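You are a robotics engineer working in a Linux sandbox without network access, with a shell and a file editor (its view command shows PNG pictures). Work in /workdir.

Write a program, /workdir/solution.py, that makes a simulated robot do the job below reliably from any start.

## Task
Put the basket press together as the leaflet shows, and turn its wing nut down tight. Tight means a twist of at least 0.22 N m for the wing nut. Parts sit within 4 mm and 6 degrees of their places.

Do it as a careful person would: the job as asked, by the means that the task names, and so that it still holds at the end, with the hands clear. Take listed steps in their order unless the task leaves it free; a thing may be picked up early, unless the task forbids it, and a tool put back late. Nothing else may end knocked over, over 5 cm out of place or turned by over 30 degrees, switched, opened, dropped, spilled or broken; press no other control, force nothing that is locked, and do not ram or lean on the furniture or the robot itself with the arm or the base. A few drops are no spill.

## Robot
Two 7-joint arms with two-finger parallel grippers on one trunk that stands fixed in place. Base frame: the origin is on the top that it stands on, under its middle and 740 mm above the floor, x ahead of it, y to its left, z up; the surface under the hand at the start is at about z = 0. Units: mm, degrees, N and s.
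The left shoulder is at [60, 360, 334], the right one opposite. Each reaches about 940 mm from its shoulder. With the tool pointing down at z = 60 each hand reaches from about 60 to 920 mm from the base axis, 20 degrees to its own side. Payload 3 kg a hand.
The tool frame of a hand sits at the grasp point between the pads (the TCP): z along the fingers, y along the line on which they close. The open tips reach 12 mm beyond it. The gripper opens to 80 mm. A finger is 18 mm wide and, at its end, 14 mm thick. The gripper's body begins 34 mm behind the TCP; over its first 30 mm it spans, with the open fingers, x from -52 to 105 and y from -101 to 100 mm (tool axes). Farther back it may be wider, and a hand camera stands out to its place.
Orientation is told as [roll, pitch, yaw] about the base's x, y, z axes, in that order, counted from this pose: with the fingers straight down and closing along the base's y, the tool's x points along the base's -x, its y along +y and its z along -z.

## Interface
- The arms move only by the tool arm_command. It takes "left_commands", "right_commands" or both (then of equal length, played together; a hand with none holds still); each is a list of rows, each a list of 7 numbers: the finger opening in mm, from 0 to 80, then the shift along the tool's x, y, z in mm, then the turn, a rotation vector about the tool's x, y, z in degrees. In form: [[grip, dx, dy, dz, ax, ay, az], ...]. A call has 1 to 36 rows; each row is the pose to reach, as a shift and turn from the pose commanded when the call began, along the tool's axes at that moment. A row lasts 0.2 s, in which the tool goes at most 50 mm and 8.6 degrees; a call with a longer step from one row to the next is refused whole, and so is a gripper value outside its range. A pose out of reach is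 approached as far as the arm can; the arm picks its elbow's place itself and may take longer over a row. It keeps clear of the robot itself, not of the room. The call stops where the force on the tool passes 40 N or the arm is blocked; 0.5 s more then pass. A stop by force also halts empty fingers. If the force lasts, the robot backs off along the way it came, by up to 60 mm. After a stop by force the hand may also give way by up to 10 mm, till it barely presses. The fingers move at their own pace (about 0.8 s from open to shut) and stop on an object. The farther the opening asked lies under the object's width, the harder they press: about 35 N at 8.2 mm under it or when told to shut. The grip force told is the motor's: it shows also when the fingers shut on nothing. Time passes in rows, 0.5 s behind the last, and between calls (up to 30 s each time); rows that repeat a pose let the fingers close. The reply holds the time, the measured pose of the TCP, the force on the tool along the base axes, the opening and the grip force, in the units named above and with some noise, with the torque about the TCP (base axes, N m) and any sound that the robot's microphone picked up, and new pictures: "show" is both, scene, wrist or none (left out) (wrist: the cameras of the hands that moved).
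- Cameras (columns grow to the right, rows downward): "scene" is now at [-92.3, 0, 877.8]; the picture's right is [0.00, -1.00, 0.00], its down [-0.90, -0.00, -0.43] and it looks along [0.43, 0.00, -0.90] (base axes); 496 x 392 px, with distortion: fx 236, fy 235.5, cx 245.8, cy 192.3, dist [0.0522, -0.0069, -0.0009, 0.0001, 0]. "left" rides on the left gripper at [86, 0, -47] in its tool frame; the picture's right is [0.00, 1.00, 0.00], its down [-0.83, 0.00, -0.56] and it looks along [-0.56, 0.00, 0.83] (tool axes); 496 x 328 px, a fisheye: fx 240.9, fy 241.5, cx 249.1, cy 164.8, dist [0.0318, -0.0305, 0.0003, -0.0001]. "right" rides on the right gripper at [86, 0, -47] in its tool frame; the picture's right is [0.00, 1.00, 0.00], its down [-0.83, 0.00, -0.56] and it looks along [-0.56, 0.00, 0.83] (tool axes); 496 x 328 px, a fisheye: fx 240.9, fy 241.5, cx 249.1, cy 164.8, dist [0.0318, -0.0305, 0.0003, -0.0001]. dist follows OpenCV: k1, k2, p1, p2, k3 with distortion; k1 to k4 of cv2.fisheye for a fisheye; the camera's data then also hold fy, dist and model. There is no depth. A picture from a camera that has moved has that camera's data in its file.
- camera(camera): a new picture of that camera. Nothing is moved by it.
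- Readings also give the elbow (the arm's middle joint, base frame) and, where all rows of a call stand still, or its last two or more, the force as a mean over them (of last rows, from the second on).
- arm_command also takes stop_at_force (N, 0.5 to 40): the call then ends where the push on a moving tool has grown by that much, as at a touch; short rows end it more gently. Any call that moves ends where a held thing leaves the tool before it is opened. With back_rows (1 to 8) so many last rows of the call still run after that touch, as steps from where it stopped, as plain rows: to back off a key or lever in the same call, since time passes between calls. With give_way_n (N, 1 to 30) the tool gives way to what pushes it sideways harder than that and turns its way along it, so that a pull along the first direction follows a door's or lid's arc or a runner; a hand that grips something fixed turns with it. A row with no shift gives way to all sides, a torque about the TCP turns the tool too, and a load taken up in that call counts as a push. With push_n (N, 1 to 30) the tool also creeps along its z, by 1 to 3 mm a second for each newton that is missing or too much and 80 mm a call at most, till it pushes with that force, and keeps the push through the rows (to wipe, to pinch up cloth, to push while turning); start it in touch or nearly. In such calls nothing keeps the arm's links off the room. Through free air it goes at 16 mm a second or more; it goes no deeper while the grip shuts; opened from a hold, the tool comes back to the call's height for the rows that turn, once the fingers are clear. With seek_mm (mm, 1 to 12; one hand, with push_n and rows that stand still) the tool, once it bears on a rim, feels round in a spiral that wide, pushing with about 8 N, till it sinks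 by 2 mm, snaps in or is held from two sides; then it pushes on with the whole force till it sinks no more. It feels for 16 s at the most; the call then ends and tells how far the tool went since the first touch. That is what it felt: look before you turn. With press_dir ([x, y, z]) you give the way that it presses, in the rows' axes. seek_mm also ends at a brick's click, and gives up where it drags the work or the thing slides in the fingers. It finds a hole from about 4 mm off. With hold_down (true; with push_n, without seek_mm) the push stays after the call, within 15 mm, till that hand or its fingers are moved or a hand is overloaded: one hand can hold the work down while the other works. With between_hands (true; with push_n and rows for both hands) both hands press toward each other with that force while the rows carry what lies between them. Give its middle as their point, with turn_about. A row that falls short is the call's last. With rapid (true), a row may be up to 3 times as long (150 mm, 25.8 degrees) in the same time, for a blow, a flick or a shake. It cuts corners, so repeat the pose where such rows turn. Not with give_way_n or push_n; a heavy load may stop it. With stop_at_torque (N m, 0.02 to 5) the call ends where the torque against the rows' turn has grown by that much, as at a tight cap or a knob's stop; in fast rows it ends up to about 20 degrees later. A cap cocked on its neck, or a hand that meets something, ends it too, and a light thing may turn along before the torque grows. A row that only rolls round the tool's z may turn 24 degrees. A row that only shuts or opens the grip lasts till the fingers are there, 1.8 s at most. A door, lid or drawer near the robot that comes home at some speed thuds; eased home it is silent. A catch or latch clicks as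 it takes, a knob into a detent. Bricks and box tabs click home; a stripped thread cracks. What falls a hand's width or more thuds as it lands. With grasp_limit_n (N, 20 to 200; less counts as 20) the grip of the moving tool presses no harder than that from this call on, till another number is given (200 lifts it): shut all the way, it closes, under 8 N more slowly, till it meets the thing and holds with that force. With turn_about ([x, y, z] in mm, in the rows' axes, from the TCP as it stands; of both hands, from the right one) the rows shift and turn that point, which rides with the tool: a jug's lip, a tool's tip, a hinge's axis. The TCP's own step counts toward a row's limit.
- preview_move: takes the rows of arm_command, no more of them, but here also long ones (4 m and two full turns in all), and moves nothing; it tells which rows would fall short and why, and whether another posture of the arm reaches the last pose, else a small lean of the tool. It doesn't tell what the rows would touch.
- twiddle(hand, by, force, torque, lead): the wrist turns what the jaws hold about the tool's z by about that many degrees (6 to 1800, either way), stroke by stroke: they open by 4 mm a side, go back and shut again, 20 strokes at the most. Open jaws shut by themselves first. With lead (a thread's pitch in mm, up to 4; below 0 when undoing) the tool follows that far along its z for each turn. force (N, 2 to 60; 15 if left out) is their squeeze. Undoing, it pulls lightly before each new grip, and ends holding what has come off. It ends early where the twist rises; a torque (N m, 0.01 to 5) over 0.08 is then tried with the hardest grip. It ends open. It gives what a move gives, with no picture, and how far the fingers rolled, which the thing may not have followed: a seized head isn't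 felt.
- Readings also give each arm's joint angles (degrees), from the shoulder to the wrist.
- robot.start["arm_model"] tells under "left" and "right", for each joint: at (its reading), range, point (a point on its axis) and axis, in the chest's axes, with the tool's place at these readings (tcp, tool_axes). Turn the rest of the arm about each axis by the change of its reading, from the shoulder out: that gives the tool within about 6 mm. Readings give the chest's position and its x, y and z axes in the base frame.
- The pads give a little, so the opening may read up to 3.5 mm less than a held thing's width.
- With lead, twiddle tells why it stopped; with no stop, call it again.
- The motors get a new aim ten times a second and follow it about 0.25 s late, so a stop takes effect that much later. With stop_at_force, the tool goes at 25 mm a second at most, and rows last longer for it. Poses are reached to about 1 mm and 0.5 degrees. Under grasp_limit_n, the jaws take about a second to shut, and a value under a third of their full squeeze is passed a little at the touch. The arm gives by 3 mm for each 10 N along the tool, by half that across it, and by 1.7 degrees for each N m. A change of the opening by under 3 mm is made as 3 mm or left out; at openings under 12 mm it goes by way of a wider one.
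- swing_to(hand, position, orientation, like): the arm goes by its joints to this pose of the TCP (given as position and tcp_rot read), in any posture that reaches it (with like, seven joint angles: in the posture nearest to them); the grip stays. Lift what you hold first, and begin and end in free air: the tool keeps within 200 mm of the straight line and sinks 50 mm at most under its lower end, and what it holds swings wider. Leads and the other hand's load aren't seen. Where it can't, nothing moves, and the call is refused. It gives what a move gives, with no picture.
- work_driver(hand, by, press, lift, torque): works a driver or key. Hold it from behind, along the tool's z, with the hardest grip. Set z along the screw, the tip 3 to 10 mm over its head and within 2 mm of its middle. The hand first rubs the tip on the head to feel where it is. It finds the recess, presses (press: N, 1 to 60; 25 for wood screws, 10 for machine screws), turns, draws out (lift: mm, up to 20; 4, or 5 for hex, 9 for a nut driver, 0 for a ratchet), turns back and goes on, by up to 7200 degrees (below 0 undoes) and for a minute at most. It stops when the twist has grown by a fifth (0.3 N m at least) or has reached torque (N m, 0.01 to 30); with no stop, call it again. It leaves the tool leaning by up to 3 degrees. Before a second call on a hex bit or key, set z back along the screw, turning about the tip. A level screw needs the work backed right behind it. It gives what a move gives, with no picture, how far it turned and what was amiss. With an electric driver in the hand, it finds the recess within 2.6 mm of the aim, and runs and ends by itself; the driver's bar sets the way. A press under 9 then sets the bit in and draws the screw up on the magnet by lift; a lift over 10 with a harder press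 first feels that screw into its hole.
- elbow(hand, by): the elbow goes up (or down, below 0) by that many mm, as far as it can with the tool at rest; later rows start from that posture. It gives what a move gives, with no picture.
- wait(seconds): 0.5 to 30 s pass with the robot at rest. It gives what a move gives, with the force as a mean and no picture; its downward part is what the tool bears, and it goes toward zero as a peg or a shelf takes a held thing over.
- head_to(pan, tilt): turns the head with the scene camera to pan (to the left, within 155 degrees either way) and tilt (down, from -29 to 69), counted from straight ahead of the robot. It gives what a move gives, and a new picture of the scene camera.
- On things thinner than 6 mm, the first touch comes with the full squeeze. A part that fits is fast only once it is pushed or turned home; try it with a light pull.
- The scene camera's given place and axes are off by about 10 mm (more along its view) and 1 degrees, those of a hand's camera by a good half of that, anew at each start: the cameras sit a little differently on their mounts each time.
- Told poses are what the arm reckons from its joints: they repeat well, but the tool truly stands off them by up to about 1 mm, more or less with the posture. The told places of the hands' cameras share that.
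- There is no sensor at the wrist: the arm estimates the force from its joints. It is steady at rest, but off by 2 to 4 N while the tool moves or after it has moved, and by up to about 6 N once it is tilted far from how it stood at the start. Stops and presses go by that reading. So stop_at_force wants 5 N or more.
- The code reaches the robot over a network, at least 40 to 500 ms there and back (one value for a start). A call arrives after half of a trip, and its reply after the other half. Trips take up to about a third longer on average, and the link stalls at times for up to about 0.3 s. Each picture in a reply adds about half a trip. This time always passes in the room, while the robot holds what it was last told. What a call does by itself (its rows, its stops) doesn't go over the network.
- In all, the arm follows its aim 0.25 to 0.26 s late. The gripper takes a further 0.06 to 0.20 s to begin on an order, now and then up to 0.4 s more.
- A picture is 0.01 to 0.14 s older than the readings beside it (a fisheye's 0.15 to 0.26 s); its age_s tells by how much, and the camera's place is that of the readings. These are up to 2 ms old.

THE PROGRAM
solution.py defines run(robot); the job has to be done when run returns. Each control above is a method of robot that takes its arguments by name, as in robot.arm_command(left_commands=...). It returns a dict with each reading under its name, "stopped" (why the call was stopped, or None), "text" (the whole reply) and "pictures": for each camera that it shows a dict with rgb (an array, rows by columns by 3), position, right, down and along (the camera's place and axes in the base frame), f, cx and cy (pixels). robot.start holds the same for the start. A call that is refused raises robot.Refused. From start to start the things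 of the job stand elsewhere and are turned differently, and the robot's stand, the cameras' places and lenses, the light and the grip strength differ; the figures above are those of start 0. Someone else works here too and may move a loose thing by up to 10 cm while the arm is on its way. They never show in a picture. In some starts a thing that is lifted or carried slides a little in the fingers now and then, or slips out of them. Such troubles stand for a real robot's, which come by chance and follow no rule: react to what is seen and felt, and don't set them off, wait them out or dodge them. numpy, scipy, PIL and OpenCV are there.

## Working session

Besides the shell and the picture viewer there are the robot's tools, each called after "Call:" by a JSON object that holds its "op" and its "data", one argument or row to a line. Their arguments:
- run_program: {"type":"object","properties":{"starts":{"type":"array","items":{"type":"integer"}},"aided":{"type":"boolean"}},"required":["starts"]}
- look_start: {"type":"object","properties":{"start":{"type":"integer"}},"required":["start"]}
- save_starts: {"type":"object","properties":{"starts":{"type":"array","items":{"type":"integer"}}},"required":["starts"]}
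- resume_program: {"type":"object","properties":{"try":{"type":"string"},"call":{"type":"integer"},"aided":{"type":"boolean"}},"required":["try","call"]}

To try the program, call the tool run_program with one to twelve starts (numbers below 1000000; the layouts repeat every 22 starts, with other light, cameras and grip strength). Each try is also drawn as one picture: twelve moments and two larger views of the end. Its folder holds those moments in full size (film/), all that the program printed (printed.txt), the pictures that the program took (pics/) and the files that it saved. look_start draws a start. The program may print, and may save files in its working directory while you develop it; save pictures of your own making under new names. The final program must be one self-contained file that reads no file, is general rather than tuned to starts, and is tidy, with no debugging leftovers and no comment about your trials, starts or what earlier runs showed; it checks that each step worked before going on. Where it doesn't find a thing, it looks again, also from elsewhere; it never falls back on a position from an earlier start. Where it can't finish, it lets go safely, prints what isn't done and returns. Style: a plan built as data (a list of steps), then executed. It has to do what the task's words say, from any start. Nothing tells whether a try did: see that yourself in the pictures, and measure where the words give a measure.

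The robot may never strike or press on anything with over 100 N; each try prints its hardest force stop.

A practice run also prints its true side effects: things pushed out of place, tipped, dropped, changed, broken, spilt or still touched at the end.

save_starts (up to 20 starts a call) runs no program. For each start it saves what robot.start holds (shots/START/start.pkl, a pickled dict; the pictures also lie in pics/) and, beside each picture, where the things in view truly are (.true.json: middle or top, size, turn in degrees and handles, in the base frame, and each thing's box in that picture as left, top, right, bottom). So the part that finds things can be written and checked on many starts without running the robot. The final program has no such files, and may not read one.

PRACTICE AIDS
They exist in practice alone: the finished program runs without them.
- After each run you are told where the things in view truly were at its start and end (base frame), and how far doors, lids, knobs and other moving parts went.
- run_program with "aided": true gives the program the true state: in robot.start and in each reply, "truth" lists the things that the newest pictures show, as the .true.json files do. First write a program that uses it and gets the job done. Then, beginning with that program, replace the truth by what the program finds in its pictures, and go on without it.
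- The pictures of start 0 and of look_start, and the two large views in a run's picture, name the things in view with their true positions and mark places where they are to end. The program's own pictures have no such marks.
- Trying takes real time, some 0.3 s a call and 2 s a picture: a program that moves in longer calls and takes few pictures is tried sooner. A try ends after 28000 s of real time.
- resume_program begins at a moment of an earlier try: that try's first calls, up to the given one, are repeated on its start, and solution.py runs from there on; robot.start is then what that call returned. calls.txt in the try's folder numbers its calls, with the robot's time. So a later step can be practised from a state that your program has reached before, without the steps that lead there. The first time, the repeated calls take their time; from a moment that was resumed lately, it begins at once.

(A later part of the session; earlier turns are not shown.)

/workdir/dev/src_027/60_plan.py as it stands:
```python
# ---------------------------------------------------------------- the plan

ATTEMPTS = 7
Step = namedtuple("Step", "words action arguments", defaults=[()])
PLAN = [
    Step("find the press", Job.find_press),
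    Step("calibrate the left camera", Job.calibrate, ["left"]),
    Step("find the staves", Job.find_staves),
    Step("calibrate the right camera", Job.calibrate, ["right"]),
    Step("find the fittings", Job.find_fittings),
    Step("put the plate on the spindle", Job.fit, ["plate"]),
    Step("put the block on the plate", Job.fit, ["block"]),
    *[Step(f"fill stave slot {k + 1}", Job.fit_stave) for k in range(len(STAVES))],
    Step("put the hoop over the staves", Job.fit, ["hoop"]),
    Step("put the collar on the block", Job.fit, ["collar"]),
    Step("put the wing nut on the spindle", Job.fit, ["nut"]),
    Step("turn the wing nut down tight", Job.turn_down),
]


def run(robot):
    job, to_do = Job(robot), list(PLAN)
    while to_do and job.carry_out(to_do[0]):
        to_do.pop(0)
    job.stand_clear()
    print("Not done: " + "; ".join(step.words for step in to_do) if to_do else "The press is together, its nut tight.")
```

```bash
cd /workdir; ls; ls src dev; wc -l src/*; cat dev/build.sh
```

```text
dev
pics
runs
shots
solution.py
src
start0
dev:
base0.py
build.sh
cache.py
cam0.py
crops.py
debug.py
dims.py
ed.py
kin0.py
lg
lib.py
mkres.py
mont.py
mounts.pkl
old_45_with_shove.txt
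rect.py
show.py
src_027
src_028
src_034
src_036
src_040
t_103.py
t_103b.py
t_16.py
t_cases.py
t_cloth.py
t_corner.py
t_find.py
t_mc.py
t_nut.py
t_nut2.py
t_plan.py
t_probe.py
t_route.py
t_shove.py
t_view.py
util.py
worlds.pkl
x0.py
x1.py
x2.py
x5.py
x_survey.py

src:
00_head.py
10_shapes.py
20_body.py
30_vision.py
35_parts.py
40_motion.py
45_planning.py
50_finding.py
55_job.py
60_plan.py
   93 src/00_head.py
  135 src/10_shapes.py
  108 src/20_body.py
  294 src/30_vision.py
   99 src/35_parts.py
  249 src/40_motion.py
  166 src/45_planning.py
  175 src/50_finding.py
  363 src/55_job.py
   28 src/60_plan.py
 1710 total
#!/bin/bash
# build.sh [extra files]: joins src/*.py (and extras) into solution.py; always refreshes dev/lib.py
cd /workdir
python3 - "$@" <<'P'
import glob,sys
t='\n\n\n'.join(open(f).read().strip('\n') for f in sorted(glob.glob('src/*.py')))+'\n'
open('dev/lib.py','w').write(t)
open('solution.py','w').write(t+''.join('\n\n'+open(f).read() for f in sys.argv[1:]))
P
```

```bash
cd /workdir; cat src/00_head.py src/55_job.py src/60_plan.py
```

```text
"""Puts the basket press together as its leaflet shows and turns the wing nut down tight.

Things are found by matching the edges of their shapes in the cameras' pictures. For each part a grasp is
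planned that suits both the place where it lies and its seat. The job itself is the list PLAN at the end.
Units: mm, degrees, N, N m. A pose is a 4 x 4 matrix, in the base frame unless said otherwise.
"""
import math
from collections import Counter, namedtuple
from contextlib import suppress
from itertools import islice, product

import cv2
import numpy as np
from scipy.spatial.transform import Rotation


class Trouble(Exception):
    """A step did not work as planned."""


class NoWay(Trouble):
    """An arm cannot get to where it is wanted."""


# ---------------------------------------------------------------- poses

def frame(position=(0, 0, 0), axes=np.eye(3)):
    pose = np.eye(4)
    pose[:3, :3], pose[:3, 3] = axes, position
    return pose


def shift(x=0.0, y=0.0, z=0.0):
    return frame((x, y, z))


def turn(x=0.0, y=0.0, z=0.0):
    return frame(axes=Rotation.from_rotvec([x, y, z], degrees=True).as_matrix())


def step_of(six):
    """The pose, or poses, made of a shift and a rotation vector."""
    six = np.asarray(six, float)
    pose = np.zeros(six.shape[:-1] + (4, 4))
    turns = Rotation.from_rotvec(six[..., 3:].reshape(-1, 3), degrees=True)
    pose[..., :3, :3] = turns.as_matrix().reshape(six.shape[:-1] + (3, 3))
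    pose[..., :3, 3], pose[..., 3, 3] = six[..., :3], 1.0
    return pose


def six_of(pose):
    return np.r_[pose[:3, 3], Rotation.from_matrix(pose[:3, :3]).as_rotvec(degrees=True)]


def inverse(pose):
    return frame(-pose[:3, 3] @ pose[:3, :3], pose[:3, :3].T)


def placed(pose, points):
    """Points given in a pose (or in each of many poses), seen from outside."""
    return np.asarray(points, float) @ np.swapaxes(pose[..., :3, :3], -1, -2) + pose[..., None, :3, 3]


def norm(vectors):
    return np.linalg.norm(vectors, axis=-1)


def unit(vectors):
    return vectors / (norm(vectors)[..., None] + 1e-12)


def angle_between(a, b):
    return math.degrees(math.acos(np.clip(np.dot(a, b), -1, 1)))


def tilt_of(pose):
    return angle_between(pose[:3, 2], (0, 0, 1))


def level(pose):
    """The pose on the table under this one, without its tilt."""
    return shift(*pose[:2, 3]) @ turn(z=math.degrees(math.atan2(pose[1, 0], pose[0, 0])))


FINGERS_DOWN = turn(y=180)


def tool_pose(position, orientation):
    return frame(position, Rotation.from_euler("xyz", orientation, degrees=True).as_matrix()) @ FINGERS_DOWN


def orientation_of(pose):
    return Rotation.from_matrix((pose @ FINGERS_DOWN)[:3, :3]).as_euler("xyz", degrees=True)
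# ---------------------------------------------------------------- the job

TWIST_STOP, TWIST_WANTED = 0.45, 0.4  # with room for the noise of the torque reading


class Job(Scout):
    """Handles the parts."""

    def __init__(self, robot):
        super().__init__(robot)
        self.carried, self.put_off = None, Counter()
        self.failed, self.doubted, self.misses = [], [], 0

    def holds(self, carry):
        return -5 < self.opening(carry.hand) - carry.grip.width < 3

    def take(self, carry):
        self.carried, name, hand, grip = carry, carry.name, carry.hand, carry.grip
        shape, pose = self.things[name]
        tool = pose @ carry.taken @ grip.pose
        self.move(hand, grip=grip.opening, rest=0)
        self.go(hand, tool @ shift(z=-STAND_OFF), tool, lifted(tool))
        pose, score = follow(shape, pose, (4, 4, 2, 1.5, 1.5, 3), [self.look(hand)], self.others(name),
                             shift(*pose[:3, 3]))
        # Glare can spoil this one view, so a place at which the part has been found again is not doubted twice.
        if score < 0.35 and all(norm((pose - place)[:3, 3]) > 10 for place in self.doubted):
            self.doubted.append(pose)
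            raise Trouble(f"the {name} is not seen where it was")
        self.set_part(name, pose)
        pose = self.things[name].pose
        tool = pose @ carry.taken @ grip.pose
        self.glide(hand, tool @ shift(z=-35))
        if self.feel(hand, tool, pace=3, force=8) < 4:
            self.move(hand, grip=0, rest=4)
        if not self.holds(carry):
            self.failed.append(carry)
            self.misses += 1
            self.withdraw(hand, grip.opening)
            raise Trouble(f"the fingers do not get hold of the {name}")
        tool = self.tool(hand)
        if shape is STAVE and abs(pose[2, 2]) > 0.9:
            # A wiggle keeps the light rack from coming up with the stave.
            self.run_through(hand, [shift(z=0.55 * k) @ tool @ shift(y=1.0 - k // 2 % 2 * 2) for k in range(1, 35)])
        if self.feel(hand, shift(z=30) @ tool if self.on_press(pose) else lifted(tool), pace=5, force=14) > 8:
            self.withdraw(hand, grip.opening)
            raise Trouble(f"the {name} is stuck")
        self.held[hand] = Thing(shape, inverse(tool) @ pose @ carry.taken)
        del self.things[name]
        self.check_hold(carry)

    def check_hold(self, carry):
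        """Makes sure that the hand still holds its part, and sees how. Returns the view."""
        if not self.holds(carry):
            raise Trouble(f"the {carry.name} has slipped")
        view, (shape, pose) = self.look(carry.hand), self.held[carry.hand]
        pose, _ = follow(shape, view.tool @ pose, (2.5, 1, 3, 1.5, 6, 1.5), [view], self.others(), view.tool)
        self.held[carry.hand] = Thing(shape, inverse(view.tool) @ pose)
        return view

    def bring(self, carry, target, entry):
        """Brings the held part over its target, in a posture from which it can be lowered to there."""
        tool = target @ carry.grip.pose
        above = shift(z=entry + HOVER) @ tool
        rise = min(entry, least_rise(self.others(), tool, carry.grip, entry))
        self.go(carry.hand, self.in_free_air(carry.hand, above), above, shift(z=rise) @ tool)

    def let_go(self, carry):
        if not self.holds(carry):
            raise Trouble(f"the {carry.name} has slipped")
        self.move(carry.hand, grip=loose_of(carry.grip), rest=3)
        self.held.clear()

    def withdraw(self, hand, opening):
        self.move(hand, grip=opening)
        self.glide(hand, self.tool(hand) @ shift(z=-STAND_OFF), pace=8)

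    def set_down(self, carry):
        hand = carry.hand
        self.bring(carry, carry.target, 0)
        self.check_hold(carry)
        shape, in_hand = self.held[hand]
        tool = carry.target @ inverse(in_hand)
        self.glide(hand, shift(z=8) @ tool, pace=10)
        self.move(hand, shift(z=-3) @ tool, pace=0.8, stop_at_force=6)
        self.let_go(carry)
        self.things[carry.name] = Thing(shape, carry.target)
        self.withdraw(hand, carry.grip.opening)

    def drag(self, name):
        """Slides a part that the fingers cannot get round into the open. Tells whether there is a way to."""
        plan = plan_drag(self, name)
        if plan is None:
            return False
        (hand, start, end), (shape, pose) = plan, self.things[name]
        way = end @ inverse(start)
        self.move(hand, grip=0, rest=0)
        self.go(hand, shift(z=25) @ start, start, end)
        self.feel(hand, shift(z=-12) @ start, force=6)
        self.move(hand, rest=8, push_n=7, press_dir=(-start[2, :3]).tolist())
        self.move(hand, way @ self.tool(hand), pace=3, stop_at_force=18)
        self.glide(hand, shift(z=35) @ self.tool(hand), pace=6)
        self.things[name] = Thing(shape, way @ pose)
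        self.failed, self.misses = [], 0
        return True

    def sees_press(self, carry):
        """Looks at the held part and past it. Tells whether the press is seen where it is thought to be."""
        view = self.check_hold(carry)
        shape, pose = self.held[carry.hand]
        pose, score = track(PRESS, level(self.press), (1.5, 1.5, 1, 0.15, 0.15, 0.5), [view],
                            self.others("press") + [(shape, view.tool @ pose)], 2)
        if score > SURE:
            self.set_press(pose)
        return score > SURE

    def aim(self, carry, seat):
        """Holds the part just over the way into a seat. Returns the tool's pose with the part in that seat."""
        hand, above = carry.hand, shift(z=part_of(carry.name).entry + HOVER)
        before = self.held[hand]
        self.glide(hand, above @ self.press @ seat @ inverse(before.pose), pace=12)
        self.sees_press(carry)
        if norm(six_of(inverse(before.pose) @ self.held[hand].pose)) > 2.5:
            # So near the press the part is half hidden: a slide counts only if it is seen from higher up too.
            self.held[hand] = before
            self.glide(hand, self.in_free_air(hand, self.tool(hand)), pace=12)
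            self.check_hold(carry)
        tool = self.press @ seat @ inverse(self.held[hand].pose)
        self.glide(hand, above @ tool, pace=12)
        return tool

    def insert(self, carry):
        hand, part, seat = carry.hand, part_of(carry.name), inverse(self.press) @ carry.target
        self.bring(carry, self.press @ seat, part.entry)
        if not self.sees_press(carry):
            self.measure_press(hand)
            self.bring(carry, self.press @ seat, part.entry)
            self.sees_press(carry)
        for dx, dy in ((0, 0), (0, 0), (2.5, 0), (-2.5, 0), (0, 2), (0, -2)):
            tool = self.aim(carry, seat @ shift(dx, dy))
            rise = min(least_rise(self.others(), tool, carry.grip, part.entry), part.entry - 4)
            inside = max(rise, part.entry - 10)
            if self.feel(hand, shift(z=inside) @ tool, pace=1.5) < 2.5:
                break
            self.glide(hand, self.in_free_air(hand, self.tool(hand)), pace=8)
            self.sees_press(carry)
        else:
            raise Trouble(f"the {carry.name} does not go in")
        if rise < inside:
            self.feel(hand, shift(z=rise + 1) @ tool, pace=4)
        self.let_go(carry)
        self.set_fitted(carry.name, seat)

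    def push_home(self, name, hand):
        """Pushes a part down with the fingertips, and feels by that whether it sits at the right height."""
        shape, pose = self.things[name]
        seat = self.fitted.pop(name)
        top = placed(seat, shape.surface)[:, 2].max()
        tool = frame((*pose[:2, 3], 0), self.tool(hand)[:3, :3])
        tool[2, 3] = top - placed(tool, grid([-9, 9], [0], [12]))[:, 2].min()
        above = shift(z=SPINDLE_TOP + 8 - top if shape is HOOP else 8) @ tool
        self.glide(hand, shift(z=above[2, 3] - self.tool(hand)[2, 3]) @ self.tool(hand), pace=8)
        self.move(hand, above, grip=part_of(name).push, rest=4)
        for force in (10, 22):
            excess = self.feel(hand, shift(z=-8) @ tool, pace=1.2, force=force) - 8
            if excess < 1.5:
                break
        self.glide(hand, above, pace=8)
        self.glide(hand, above @ shift(z=-STAND_OFF))
        if abs(excess) > 2.5:
            raise Trouble(f"the top of the {name} is felt {excess:.0f} mm off its place")
        self.set_fitted(name, seat)

    def varied(self, usable):
        """The grips, with those that have missed the part, or led to trouble more than once, ranked lower."""
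        counts = [sum(carry.grip.pose is grip.pose for carry in self.failed) for grip in usable]
        return [grip._replace(cost=grip.cost + 3 * max(0, count - 1)) for grip, count in zip(usable, counts)]

    def plan_fit(self, name):
        part, seats = part_of(name), self.free_seats(name)
        seats = [seats[self.setbacks % len(seats)]] if part.shape is STAVE else seats
        targets = [self.press @ seat @ twin for seat in seats for twin in part.twins]
        return plan_carry(self, name, part, self.varied(part.grips), targets, part.entry)

    def plan_shift(self, name):
        part = part_of(name)
        for targets in resting_places(self, name, self.things[name]):
            carry = plan_carry(self, name, part, self.varied(part.grips + part.pinches), targets, 0)
            if carry:
                return carry
        return None

    def on_press(self, pose):
        return norm((pose - self.press)[:2, 3]) < 100

    def seat_reached(self, name):
        """The seat in which a loose part happens to sit already, or None."""
        if not self.on_press(self.things[name].pose):
            return None
        self.measure_press(hand_for(self.press[:3, 3]))
        pose = inverse(self.press) @ self.things[name].pose
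        seat = min(ON_THREAD if name == "nut" else self.free_seats(name), key=lambda seat: norm((pose - seat)[:3, 3]))
        return seat if norm((pose - seat)[:3, 3]) < 3 and abs(pose[2, 2]) > 0.995 else None

    def fit(self, name, look_first=True):
        """Puts a part in its seat; one that cannot be held for that as it lies is stood up elsewhere first."""
        for _ in range(8):
            if look_first:
                self.locate(name)
            seat = self.seat_reached(name)
            if seat is not None:
                return self.set_fitted(name, seat)
            if self.misses > 1 and self.drag(name):
                continue
            carry = self.plan_fit(name)
            if carry:
                self.take(carry)
                self.insert(carry)
                if part_of(name).push is None:
                    return self.withdraw(carry.hand, carry.grip.opening)
                return self.push_home(name, carry.hand)
            carry, look_first = self.plan_shift(name), True
            if carry:
                self.take(carry)
                self.set_down(carry)
            elif not self.drag(name):
                self.put_off[name] += 1
                raise Trouble(f"there is no way to take the {name}")
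        raise Trouble(f"the {name} cannot be held so as to fit it")

    def fit_stave(self):
        """Fits one more stave: first one that lies on the press, then the standing ones, then the rest."""
        def rank(name):
            pose = self.things[name].pose if name in self.things else None
            if pose is None:
                return self.put_off[name], 0 if name in self.last_seen else 3
            return self.put_off[name], 0 if self.on_press(pose) else 1 if tilt_of(pose) < 15 else 2
        name = min((name for name in STAVES if name not in self.fitted), key=rank)
        self.fit(name, look_first=self.setbacks > 0 or rank(name)[1] != 1)

    def nudge_hoop(self, way):
        plan = plan_nudge(self, way)
        if plan is None:
            raise NoWay("no hand reaches the hoop's wall")
        hand, start, end = plan
        self.move(hand, grip=0, rest=0)
        self.go(hand, shift(z=25) @ start, start, end)
        if self.feel(hand, start, force=6) < 2:
            self.move(hand, end, pace=0.6, stop_at_force=8)
            self.glide(hand, start, pace=3)
        self.glide(hand, shift(z=25) @ start, pace=8)

    def centre_hoop(self):
        """Nudges the hoop, which has play on the staves, till it is seen to lie about the spindle."""
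        for _ in range(4):
            if "hoop" not in self.fitted:
                self.fit("hoop")
            views = self.measure_press(hand_for(self.press[:3, 3]))
            seat = self.things["hoop"].pose
            pose, score = track(HOOP, seat, (3, 3, 0.5, 0.5, 0.5, 0.1), views, self.others("hoop"))
            way = (seat - pose)[:2, 3]
            if score < SURE:
                del self.fitted["hoop"]
            elif norm(way) < 2.2 + 0.15 * self.setbacks:
                return
            else:
                self.things["hoop"] = Thing(HOOP, pose)
                self.nudge_hoop(way)
        raise Trouble("the hoop stays off the middle")

    def sight_nut(self, hand):
        """Sees how high the nut is on the spindle and how its wings stand."""
        view, seat = self.look(hand), self.fitted.pop("nut")
        found = [track(NUT, self.press @ seat @ way, (0.7, 0.7, 2, 1, 1, 8), [view], self.others("nut"), 2)
                 for way in spun(20, whole=180)]
        pose = inverse(self.press) @ surest("nut on the spindle", sorted(found, key=lambda pair: -pair[1]))
        self.set_fitted("nut", frame((0, 0, pose[2, 3]), level(pose)[:3, :3]))
        return self.things["nut"].pose

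    def screw(self, hand, by, pace, **options):
        """Turns the tool about its own axis, following the thread. Tells why it stopped short, if it did."""
        angles = np.linspace(0, by, min(34, math.ceil(abs(by) / pace)) + 1)[1:]
        return self.run_through(hand, [self.tool(hand) @ shift(z=angle * PITCH / 360) @ turn(z=angle)
                                       for angle in [*angles, by, by]], **options)

    def twist_held(self, hand):
        """Turns a little further and lets go. Returns the twist that the nut has stood."""
        self.screw(hand, 4, 2)
        loaded = self.reply[hand + "_ft_torque"][2]
        self.move(hand, grip=72, rest=2)
        return loaded - self.reply[hand + "_ft_torque"][2]

    def turn_down(self, hand="right"):
        """Turns the nut by its hub in half turns, till it stands the twist wanted down on the collar."""
        if "nut" not in self.fitted:
            self.fit("nut")
        self.measure_press(hand)
        over = [self.things["nut"].pose @ way @ shift(z=STAND_OFF) @ FINGERS_DOWN for way in spun(30)]
        middle = min(over, key=lambda pose: self.choose_posture(hand, [pose])[1])
        self.go(hand, middle, middle @ shift(z=STAND_OFF))
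        self.sight_nut(hand)
        self.feel(hand, middle @ shift(z=STAND_OFF - 3), pace=4)
        middle, tight = middle @ turn(z=EASY_POSTURE[6] - self.posture(hand)[6]), 0
        for _ in range(30):
            nut = self.sight_nut(hand)
            to_go = self.fitted["nut"][2, 3] - NUT_TIGHT_Z
            middle[:3, 3] = (nut @ shift(z=3))[:3, 3]
            wings = inverse(middle) @ nut
            start = (math.degrees(math.atan2(wings[1, 0], wings[0, 0])) + 120) % 180 - 120
            now = six_of(inverse(middle) @ self.tool(hand))[5]
            self.run_through(hand, [middle @ turn(z=angle) for angle in np.linspace(now, start, 14)])
            self.move(hand, middle @ turn(z=start), grip=0, rest=4)
            if self.screw(hand, 110 - start, 5, stop_at_torque=TWIST_STOP, **({"push_n": 5} if to_go > 6.5 else {})):
                twist = self.twist_held(hand)
                tight += (twist > TWIST_WANTED) + (twist > 1.5 * TWIST_WANTED)
            else:
                self.move(hand, grip=72, rest=0)
            if tight >= 2:
                break
        to_go = (inverse(self.press) @ self.sight_nut(hand))[2, 3] - NUT_TIGHT_Z
        self.withdraw(hand, 72)
        if tight < 2 or to_go > 3:
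            raise Trouble(f"the nut is not tight on the collar, {to_go:.0f} mm above it")

    def free_hands(self):
        """Puts down a part that is still held, or notes where it was lost."""
        if not self.held:
            return
        carry = self.carried
        hand, (shape, in_hand) = carry.hand, self.held[carry.hand]
        places = resting_places(self, carry.name, Thing(shape, self.tool(hand) @ in_hand)) if self.holds(carry) else []
        for targets in places:
            target = easiest(self, hand, ways_to_put(self.others(), shape, targets, carry.grip, 0), 30)[1]
            if target is not None and self.held and self.holds(carry):
                with suppress(Trouble):
                    self.set_down(carry._replace(target=target))
        if self.held:
            if self.holds(carry):
                height = placed(self.tool(hand) @ in_hand, shape.surface)[:, 2].min()
                self.feel(hand, shift(z=-height) @ self.tool(hand), pace=5, force=6)
            self.held.clear()
            self.last_seen[carry.name] = self.tool(hand)[:2, 3]
            self.move(hand, grip=loose_of(carry.grip), rest=3)

    def carry_out(self, step):
        """Does a step of the plan, over again if it goes wrong. Tells whether it is done."""
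        self.failed, self.doubted, self.misses = [], [], 0
        for self.setbacks in range(ATTEMPTS):
            self.carried = None
            try:
                step.action(self, *step.arguments)
                return True
            except (Trouble, self.robot.Refused) as trouble:
                print(f"Trouble when trying to {step.words}: {trouble}")
                if self.carried:
                    self.failed.append(self.carried)
                    self.misses += isinstance(trouble, NoWay)
                self.free_hands()
        return False

    def stand_clear(self):
        for hand in OTHER:
            with suppress(Trouble, self.robot.Refused):
                self.park(hand)
# ---------------------------------------------------------------- the plan

ATTEMPTS = 10
Step = namedtuple("Step", "words action arguments", defaults=[()])
PLAN = [
    Step("find the press", Job.find_press),
    Step("calibrate the left camera", Job.calibrate, ["left"]),
    Step("find the staves", Job.find_staves),
    Step("calibrate the right camera", Job.calibrate, ["right"]),
    Step("find the fittings", Job.find_fittings),
    Step("put the plate on the spindle", Job.fit, ["plate"]),
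    Step("put the block on the plate", Job.fit, ["block"]),
    *[Step(f"fill stave slot {k + 1}", Job.fit_stave) for k in range(len(STAVES))],
    Step("put the hoop over the staves", Job.fit, ["hoop"]),
    Step("centre the hoop", Job.centre_hoop),
    Step("put the collar on the block", Job.fit, ["collar"]),
    Step("put the wing nut on the spindle", Job.fit, ["nut"]),
    Step("turn the wing nut down tight", Job.turn_down),
    Step("see that the hoop has stayed in its place", Job.centre_hoop),
]


def run(robot):
    job, to_do = Job(robot), list(PLAN)
    while to_do and job.carry_out(to_do[0]):
        to_do.pop(0)
    job.stand_clear()
    print("Not done: " + "; ".join(step.words for step in to_do) if to_do else "The press is together, its nut tight.")
```

```bash
cd /workdir; cat src/35_parts.py src/45_planning.py
```

```text
# ---------------------------------------------------------------- the parts, and how they can be held

# twins: the turns after which a part looks the same. lies: the ways in which it lies on a flat top.
# play: how far its pose may differ from these. seats: its places on the press.
# entry: how far it slides from its guide's mouth to its seat. push: the finger opening to push it home with.
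# grips: those with which it can be fitted. pinches: further grips, with which it can only be moved.
Part = namedtuple("Part", "shape twins lies play seats entry push grips pinches")
# pose: the tool's, seen from the part. opening: that of the fingers as they come down on the part.
Grip = namedtuple("Grip", "pose width opening cost")


def spun(step, pose=np.eye(4), whole=360):
    return [turn(z=angle) @ pose for angle in range(0, whole, step)]


def flipped(twins):
    return twins + [turn(y=180) @ twin for twin in twins]


def resting(shape, turns, heights=(0,)):
    """The poses of a shape, turned in these ways, whose lowest point is at one of the heights."""
    return [shift(z=height - placed(pose, shape.surface)[:, 2].min()) @ pose for pose in turns for height in heights]


def grips(at, width, leans=range(-165, 181, 15), backs=(0, 2), cost=0.0):
    """Grips that close along the y axis of a pose, with the tool drawn back from there by each of some lengths.

    The tool leans about that axis, with its camera upward if the lean is above 0.
    """
    return [Grip(at @ turn(y=lean) @ shift(z=back) @ FINGERS_DOWN, width, min(80, width + (10 if k else 16)), cost + k)
            for k, back in enumerate(backs) for lean in leans]


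def askew(at, width, backs, cost):
    """Grips of every lean, also turned a little from the way that fits: the part turns as the fingers close."""
    return [grip for angle in (0, -12, 12)
            for grip in grips(at @ turn(z=angle), width, range(-170, 181, 10), backs, cost + abs(angle) / 8)]


def nips(at, width, headings=(0, -12, 12, 180, 168, 192)):
    """Flat grips with no more than the pads' lower corners, for a part in a tight spot."""
    return [Grip(at @ turn(z=heading) @ turn(y=lean) @ FINGERS_DOWN @ shift(9, 0, -12), width, width + 10, 8)
            for heading in headings for lean in (44, 50, 53, 56)]


UPRIGHT, ACROSS = np.eye(4), turn(z=90)
PARTS = {
    "plate": Part(
        PLATE, twins=spun(15), lies=flipped([UPRIGHT]) + spun(45, turn(y=20)), play=(3, 3, 4, 7, 7, 0.1),
        seats=[shift(z=FLOOR_Z + 15)], entry=SPINDLE_TOP - FLOOR_Z, push=18,
        grips=grips(shift(z=15.5), 32, [45]) + grips(shift(z=13), 32, [0], cost=1),
        pinches=grips(shift(z=15.5), 32, [-20, 20, 35]) + grips(shift(z=-4), 72, backs=(0, 4))),
    "block": Part(
        BLOCK, twins=flipped(spun(15)), lies=[UPRIGHT] + spun(15, turn(y=90), 180), play=(3, 3, 3, 5, 5, 0.1),
        seats=[shift(z=FLOOR_Z + 65)], entry=SPINDLE_TOP - FLOOR_Z - 30, push=18,
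        grips=grips(shift(z=28), 38, [0], (0, 6)) + grips(shift(z=15), 38, [45, -45, 60, 75, 90], (0, 4), cost=1),
        pinches=grips(shift(z=10), 38, [105, 120, 135], [3]) + grips(turn(x=90), 70, [0], (3, 12))),
    "stave": Part(
        STAVE, twins=flipped(spun(180)), play=(3, 3, 3, 7, 7, 10),
        lies=([way for lie in (UPRIGHT, turn(x=90), turn(y=90)) for way in spun(12, lie, 180)]
              + [way for lean in (20, 40, 60, 77) for way in spun(15, turn(x=lean))]),
        seats=[slot @ shift(z=FLOOR_Z + 42.5) for slot in SLOTS], entry=RING_Z - FLOOR_Z, push=0,
        grips=(grips(shift(z=42), 9, [0], [0]) + grips(shift(z=42.5), 9, [25, -25], [0], cost=2)
               + grips(shift(z=41), 9, [45], [0], cost=5)),
        pinches=(grips(shift(z=30) @ ACROSS, 28, range(-20, 91, 10), (9.5, 12))
                 + grips(shift(z=30), 9, range(-20, 91, 10), (10, 16))
                 + grips(ACROSS, 28, [60, 90, 120, 135], (9.5, 12)))),
    "hoop": Part(
        HOOP, twins=spun(45), play=(3, 3, 4, 5, 5, 0.1),
        lies=[UPRIGHT] + spun(45, turn(y=18)) + spun(24, turn(y=35)) + spun(20, turn(y=49)),
        seats=[shift(z=FLOOR_Z + 81) @ turn(z=22.5)], entry=11, push=80,
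        grips=grips(shift(y=51, z=10.5), 16, [0]) + grips(shift(y=-51, z=10.5), 16, [0]),
        pinches=(grips(shift(y=51, z=11), 16, [20, 40]) + grips(shift(y=-51, z=11), 16, [20, 40])
                 + [grip for side in (90, -90) for at in spun(15, shift(x=59) @ turn(x=side), 45)
                    for grip in grips(at, 14, [90], (3, 5))])),
    "collar": Part(
        COLLAR, twins=flipped(spun(15)), lies=[UPRIGHT] + spun(45, turn(y=28)), play=(2, 2, 4, 10, 10, 0.1),
        seats=[shift(z=FLOOR_Z + 105)], entry=SPINDLE_TOP - FLOOR_Z - 100, push=18,
        grips=grips(shift(z=8.5), 32, [0], (0, 2, 3.5)) + grips(shift(z=11), 32, [25, 45], cost=2),
        pinches=grips(UPRIGHT, 32, range(-75, 91, 15), (8, 12))),
    "nut": Part(
        NUT, twins=spun(180), lies=flipped(spun(15, whole=180)) + spun(15, turn(x=90)), play=(3, 3, 4, 12, 12, 8),
        seats=spun(15, shift(z=SPINDLE_TOP + 7.5), 180), entry=6, push=None,
        grips=(grips(shift(z=2), 24, [0], (0, 4, 8)) + grips(shift(z=-1), 24, [-45, -25, 25, 45, 60], (4, 8), cost=1)
               + grips(shift(z=5) @ ACROSS, 58, [-25, 0, 25, 45, 55], (4, 8), cost=2.5)),
        pinches=(askew(shift(z=-1), 24, (5, 9), cost=0) + askew(shift(z=5) @ ACROSS, 58, (4, 7, 10), cost=1)
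                 + askew(shift(23, 0, 6), 8, (5, 9), cost=2)
                 + askew(shift(23, 0, 3.5) @ turn(x=90), 21, (6, 10), cost=3)
                 + nips(shift(0, 4.7, -8) @ ACROSS @ turn(y=90), 23) + nips(shift(z=6) @ ACROSS, 58, (0, -12, 12))
                 + nips(shift(z=-8) @ turn(y=180), 24, range(0, 180, 12)))),
}
NUT_TIGHT_Z = FLOOR_Z + 123.5
ON_THREAD = [shift(z=NUT_TIGHT_Z + rise) for rise in range(10)]
STAVES = [f"stave {k + 1}" for k in range(len(SLOTS))]
FITTINGS = ["plate", "collar", "nut", "hoop", "block"]


def part_of(name):
    return PARTS[name.split()[0]]
# ---------------------------------------------------------------- planning a carry

STAND_OFF, HOVER, RUN_UP = 55.0, 10.0, 5.0
# taken: the twin in which the part is gripped. target: the part's pose at the end.
Carry = namedtuple("Carry", "cost name hand grip taken target")


def loose_of(grip):
    return max(14.0, grip.width + 6)


def lifted(tool):
    return shift(z=22) @ tool @ shift(z=-18)


def least_rise(things, tool, grip, entry):
    """How far above a pose the hand has to stop for want of room, when it comes straight down."""
    rises = np.r_[np.arange(0, 20), np.arange(20, entry + HOVER, 4)]
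    tools = np.array([shift(z=rise) @ tool for rise in rises])
    fingers_gap, body_gap = hand_gaps(things, tools, (grip.width, loose_of(grip)))
    blocked = np.flatnonzero((fingers_gap < 0.9) | (body_gap < 3))
    return np.r_[rises, np.inf][blocked.max(initial=-1) + 1]


def ways_to_take(things, part, pose, grip):
    """Each twin in which the hand has room for this grip: its cost, the tool's poses, and the twin."""
    tools = pose @ np.array(part.twins) @ grip.pose
    from_above = tools[:, 2, 2] < -0.3
    tools, twins = tools[from_above], np.array(part.twins)[from_above]
    sweep = tools[:, None] @ np.array([shift(z=-back) for back in (0, 3, 6, 12, 30, STAND_OFF)])
    fingers_gap, body_gap = (gap.min(1) for gap in hand_gaps(things, sweep, [grip.opening]))
    body_gap = np.minimum(body_gap, trunk_gap(sweep, grip.opening).min(1) + 1)
    costs = 3 * np.exp(-body_gap / 6) + 2 * np.exp(-fingers_gap / 1.5)
    return [(costs[k], [clear_above(things, sweep[k, -1], grip.opening), sweep[k, -1], tool, lifted(tool)], twins[k])
            for k, tool in enumerate(tools) if fingers_gap[k] > 0.3 and body_gap[k] > 3]


def ways_to_put(things, shape, targets, grip, entry):
    """Each target to which the hand has room to bring a part: its cost, the tool's poses, and the target."""
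    ways, heights = [], [entry + HOVER]
    if entry:
        heights.insert(0, heights[0] + free_rise(things, placed(shift(z=heights[0]) @ targets[0], shape.surface)))
    for target in targets:
        tool = target @ grip.pose
        rise = least_rise(things, tool, grip, entry) if tool[2, 2] < 0.1 else np.inf
        if rise <= max(entry - 4, 1):
            ways.append((rise / 10, [shift(z=height) @ tool for height in heights + [rise]], target))
    return ways


def easiest(cell, hand, ways, limit):
    """The cost and the outcome of the way that suits this arm best, if it costs less than the limit."""
    best = (limit, None)
    at_least = [cost + np.mean([strain(postures_for(hand, pose)).min(initial=np.inf) for pose in poses])
                for cost, poses, _ in ways]
    for k in np.argsort(at_least):
        cost, poses, outcome = ways[k]
        if at_least[k] < best[0]:
            best = min(best, (cost + cell.choose_posture(hand, poses)[1], outcome), key=lambda way: way[0])
    return best


def plan_carry(cell, name, part, usable, targets, entry):
    """The easiest way to bring a part to one of the targets with one of the usable grips, or None."""
    pose, best = cell.things[name].pose, Carry(30.0, name, None, None, None, None)
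    for grip in sorted(usable, key=lambda grip: grip.cost):
        takes = ways_to_take(cell.others(), part, pose, grip) if grip.cost + 1 < best.cost else []
        for hand in sorted(OTHER, reverse=bool(pose[1, 3] < 0)):
            take_cost, taken = easiest(cell, hand, takes, best.cost - grip.cost - 0.5)
            if taken is not None:
                puts = ways_to_put(cell.others(name), part.shape, targets, grip, entry)
                put_cost, target = easiest(cell, hand, puts, best.cost - grip.cost - take_cost)
                if target is not None:
                    best = Carry(grip.cost + take_cost + put_cost, name, hand, grip, taken, target)
    return best if best.hand else None


def free_spots(cell, name):
    """A few well-spread places on the table or on the fittings' board that have room for a part."""
    spots = grid(np.arange(240, 520, 20), np.arange(-440, 561 if name in STAVES else 121, 20), [0, 10])
    footprint = spots[:, None] + np.vstack([(0, 0, 0), circle(45, 0)[::4, :3]])
    level_top = abs(np.minimum(distance_to(cell.others(name), footprint + (0, 0, 5)), footprint[..., 2] + 5) - 5) < 1
    room = distance_to(cell.others("board"), spots + (0, 0, 15), 110.0) * level_top.all(1)
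    sides = [spots[(room > max(50, room[side].max() - 20)) & side] for side in (spots[:, 1] <= 0, spots[:, 1] > 0)]
    return np.vstack([spread_out(side[np.argsort(abs(side[:, 0] - 420))], 2) for side in sides])


def resting_places(cell, name, thing):
    """Lists of poses in which to put a part down: upright, else nearly so, else on its side, else as it is."""
    spots, choices = free_spots(cell, name), [[UPRIGHT]]
    if thing.shape is not STAVE:
        choices.append([turn(x=20), turn(y=20)])
    if thing.shape is HOOP:
        choices.append([turn(y=-45)])
    if tilt_of(thing.pose) > 110:
        choices.append([turn(x=90), turn(x=-90)])
    for tilts in choices + [[frame(axes=thing.pose[:3, :3])]]:
        rests = resting(thing.shape, [way for tilt in tilts for way in spun(30, tilt)], [0.2])
        yield [shift(*spot) @ rest for spot in spots for rest in rests]


def could_take(cell, name, pose):
    """Tells whether a hand could take a part, if that lay in this pose."""
    part = part_of(name)
    things = cell.others(name) + [(part.shape, pose)]
    ways = [way for grip in part.grips + part.pinches[::2] for way in ways_to_take(things, part, pose, grip)]
    return any(easiest(cell, hand, ways[::1 + len(ways) // 30], 6)[1] is not None for hand in OTHER)


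def ways_out(cell, name):
    """Level shifts by which a part can slide: to where it could be taken, else at least to more room."""
    shape, pose = cell.things[name]
    ways = np.vstack([circle(length, 0)[::2, :3] for length in (20, 45, 70, 100)])
    footprint = placed(pose, shape.surface[::2])
    footprint[:, 2] = footprint[:, 2].min() + 4
    swept = footprint + (np.linspace(0, 1, 15)[:, None, None] * ways)[:, :, None]
    gaps = distance_to(cell.others(name) + TRUNK, swept, 3.0).min(2)
    near_board = pose[1, 3] + ways[:, 1] > min(pose[1, 3], cell.things["board"].pose[1, 3] - 195)
    ways = ways[(gaps > gaps[0] - 0.1).all(0) & (gaps[-1] > 2) & near_board]
    ends = pose[:3, 3] + np.vstack([(0, 0, 0), ways])
    room = np.minimum(distance_to(cell.others(name, "board"), ends, 200.0),
                      distance_to(TRUNK, ends, 200.0) - TRUNK_MARGIN)
    tipping = (shape is NUT) * abs(np.cross(ways, pose[:3, 0])[:, 2])  # dragged across its wings, the nut falls over
    shifts = [(shift(*ways[k]), room[k + 1] - room[0]) for k in np.argsort(2 * tipping - room[1:])]
    return ([*islice((way for way, _ in shifts if could_take(cell, name, way @ pose)), 6)]
            + [way for way, gain in shifts if gain > 5])


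def plan_stroke(cell, name, starts, way):
    """The hand, start and end of the easiest stroke of shut fingers on a part, by a level shift; or None."""
    paths = np.stack([shift(z=25) @ starts, starts, way @ starts], axis=1)
    gaps = np.minimum.reduce([*hand_gaps(cell.others(name), paths, [0]), trunk_gap(paths, 0) + 3]).min(1)
    roomy = [(3 * math.exp(-gap / 6), list(path), path[1:]) for path, gap in zip(paths, gaps) if gap > 4]
    for hand in sorted(OTHER, reverse=bool(cell.things[name].pose[1, 3] < 0)):
        path = easiest(cell, hand, roomy, 15)[1]
        if path is not None:
            return hand, *path
    return None


def plan_drag(cell, name):
    """The stroke with which an edge of the fingertips drags a low part into the open, or None."""
    shape, pose = cell.things[name]
    middle, core, top = pose[:2, 3], placed(pose, shape.core)[:, :2], placed(pose, shape.surface)[:, 2].max()
    if top > 55:
        return None
    outward = unit(min((middle - place[:2, 3] for _, place in TRUNK), key=norm))
    spots = [middle + step * outward for step in (3, 0, 6, 9)] + [*core[np.argsort(norm(core - middle))[2:24:3]]]
    tools = np.array([turned @ FINGERS_DOWN @ shift(9 * np.sign(lean), 0, -12)
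                      for lean in (-25, 15, 35, 46, 52, 56, 60) for turned in spun(15, turn(y=lean))])
    ranked = product(enumerate(spots), enumerate(ways_out(cell, name)))
    for (_, spot), (_, way) in sorted(ranked, key=lambda pair: 2 * pair[0][0] + pair[1][0]):
        # From a little behind the spot, so that the fingertips don't slide off a round part's crest.
        stroke = plan_stroke(cell, name, shift(*spot - 3 * unit(way[:2, 3]), top) @ tools, way)
        if stroke:
            return stroke
    return None


def plan_nudge(cell, way):
    """The stroke with which the fingertips push the hoop by its wall along a level way, or None."""
    outward = shift(*cell.things["hoop"].pose[:3, 3]) @ turn(z=math.degrees(math.atan2(-way[1], -way[0])))
    tip = outward @ shift(HOOP.solids[0].outer + RUN_UP, 0, -3)
    starts = np.array([tip @ turn(y=lean) @ shift(14 if roll % 180 else 9, 0, 12) @ turn(z=roll) @ FINGERS_DOWN
                       for lean in (0, 10, 20, 30, 45) for roll in range(0, 360, 90)])
    return plan_stroke(cell, "hoop", starts, shift(*way + RUN_UP * unit(way)))
```

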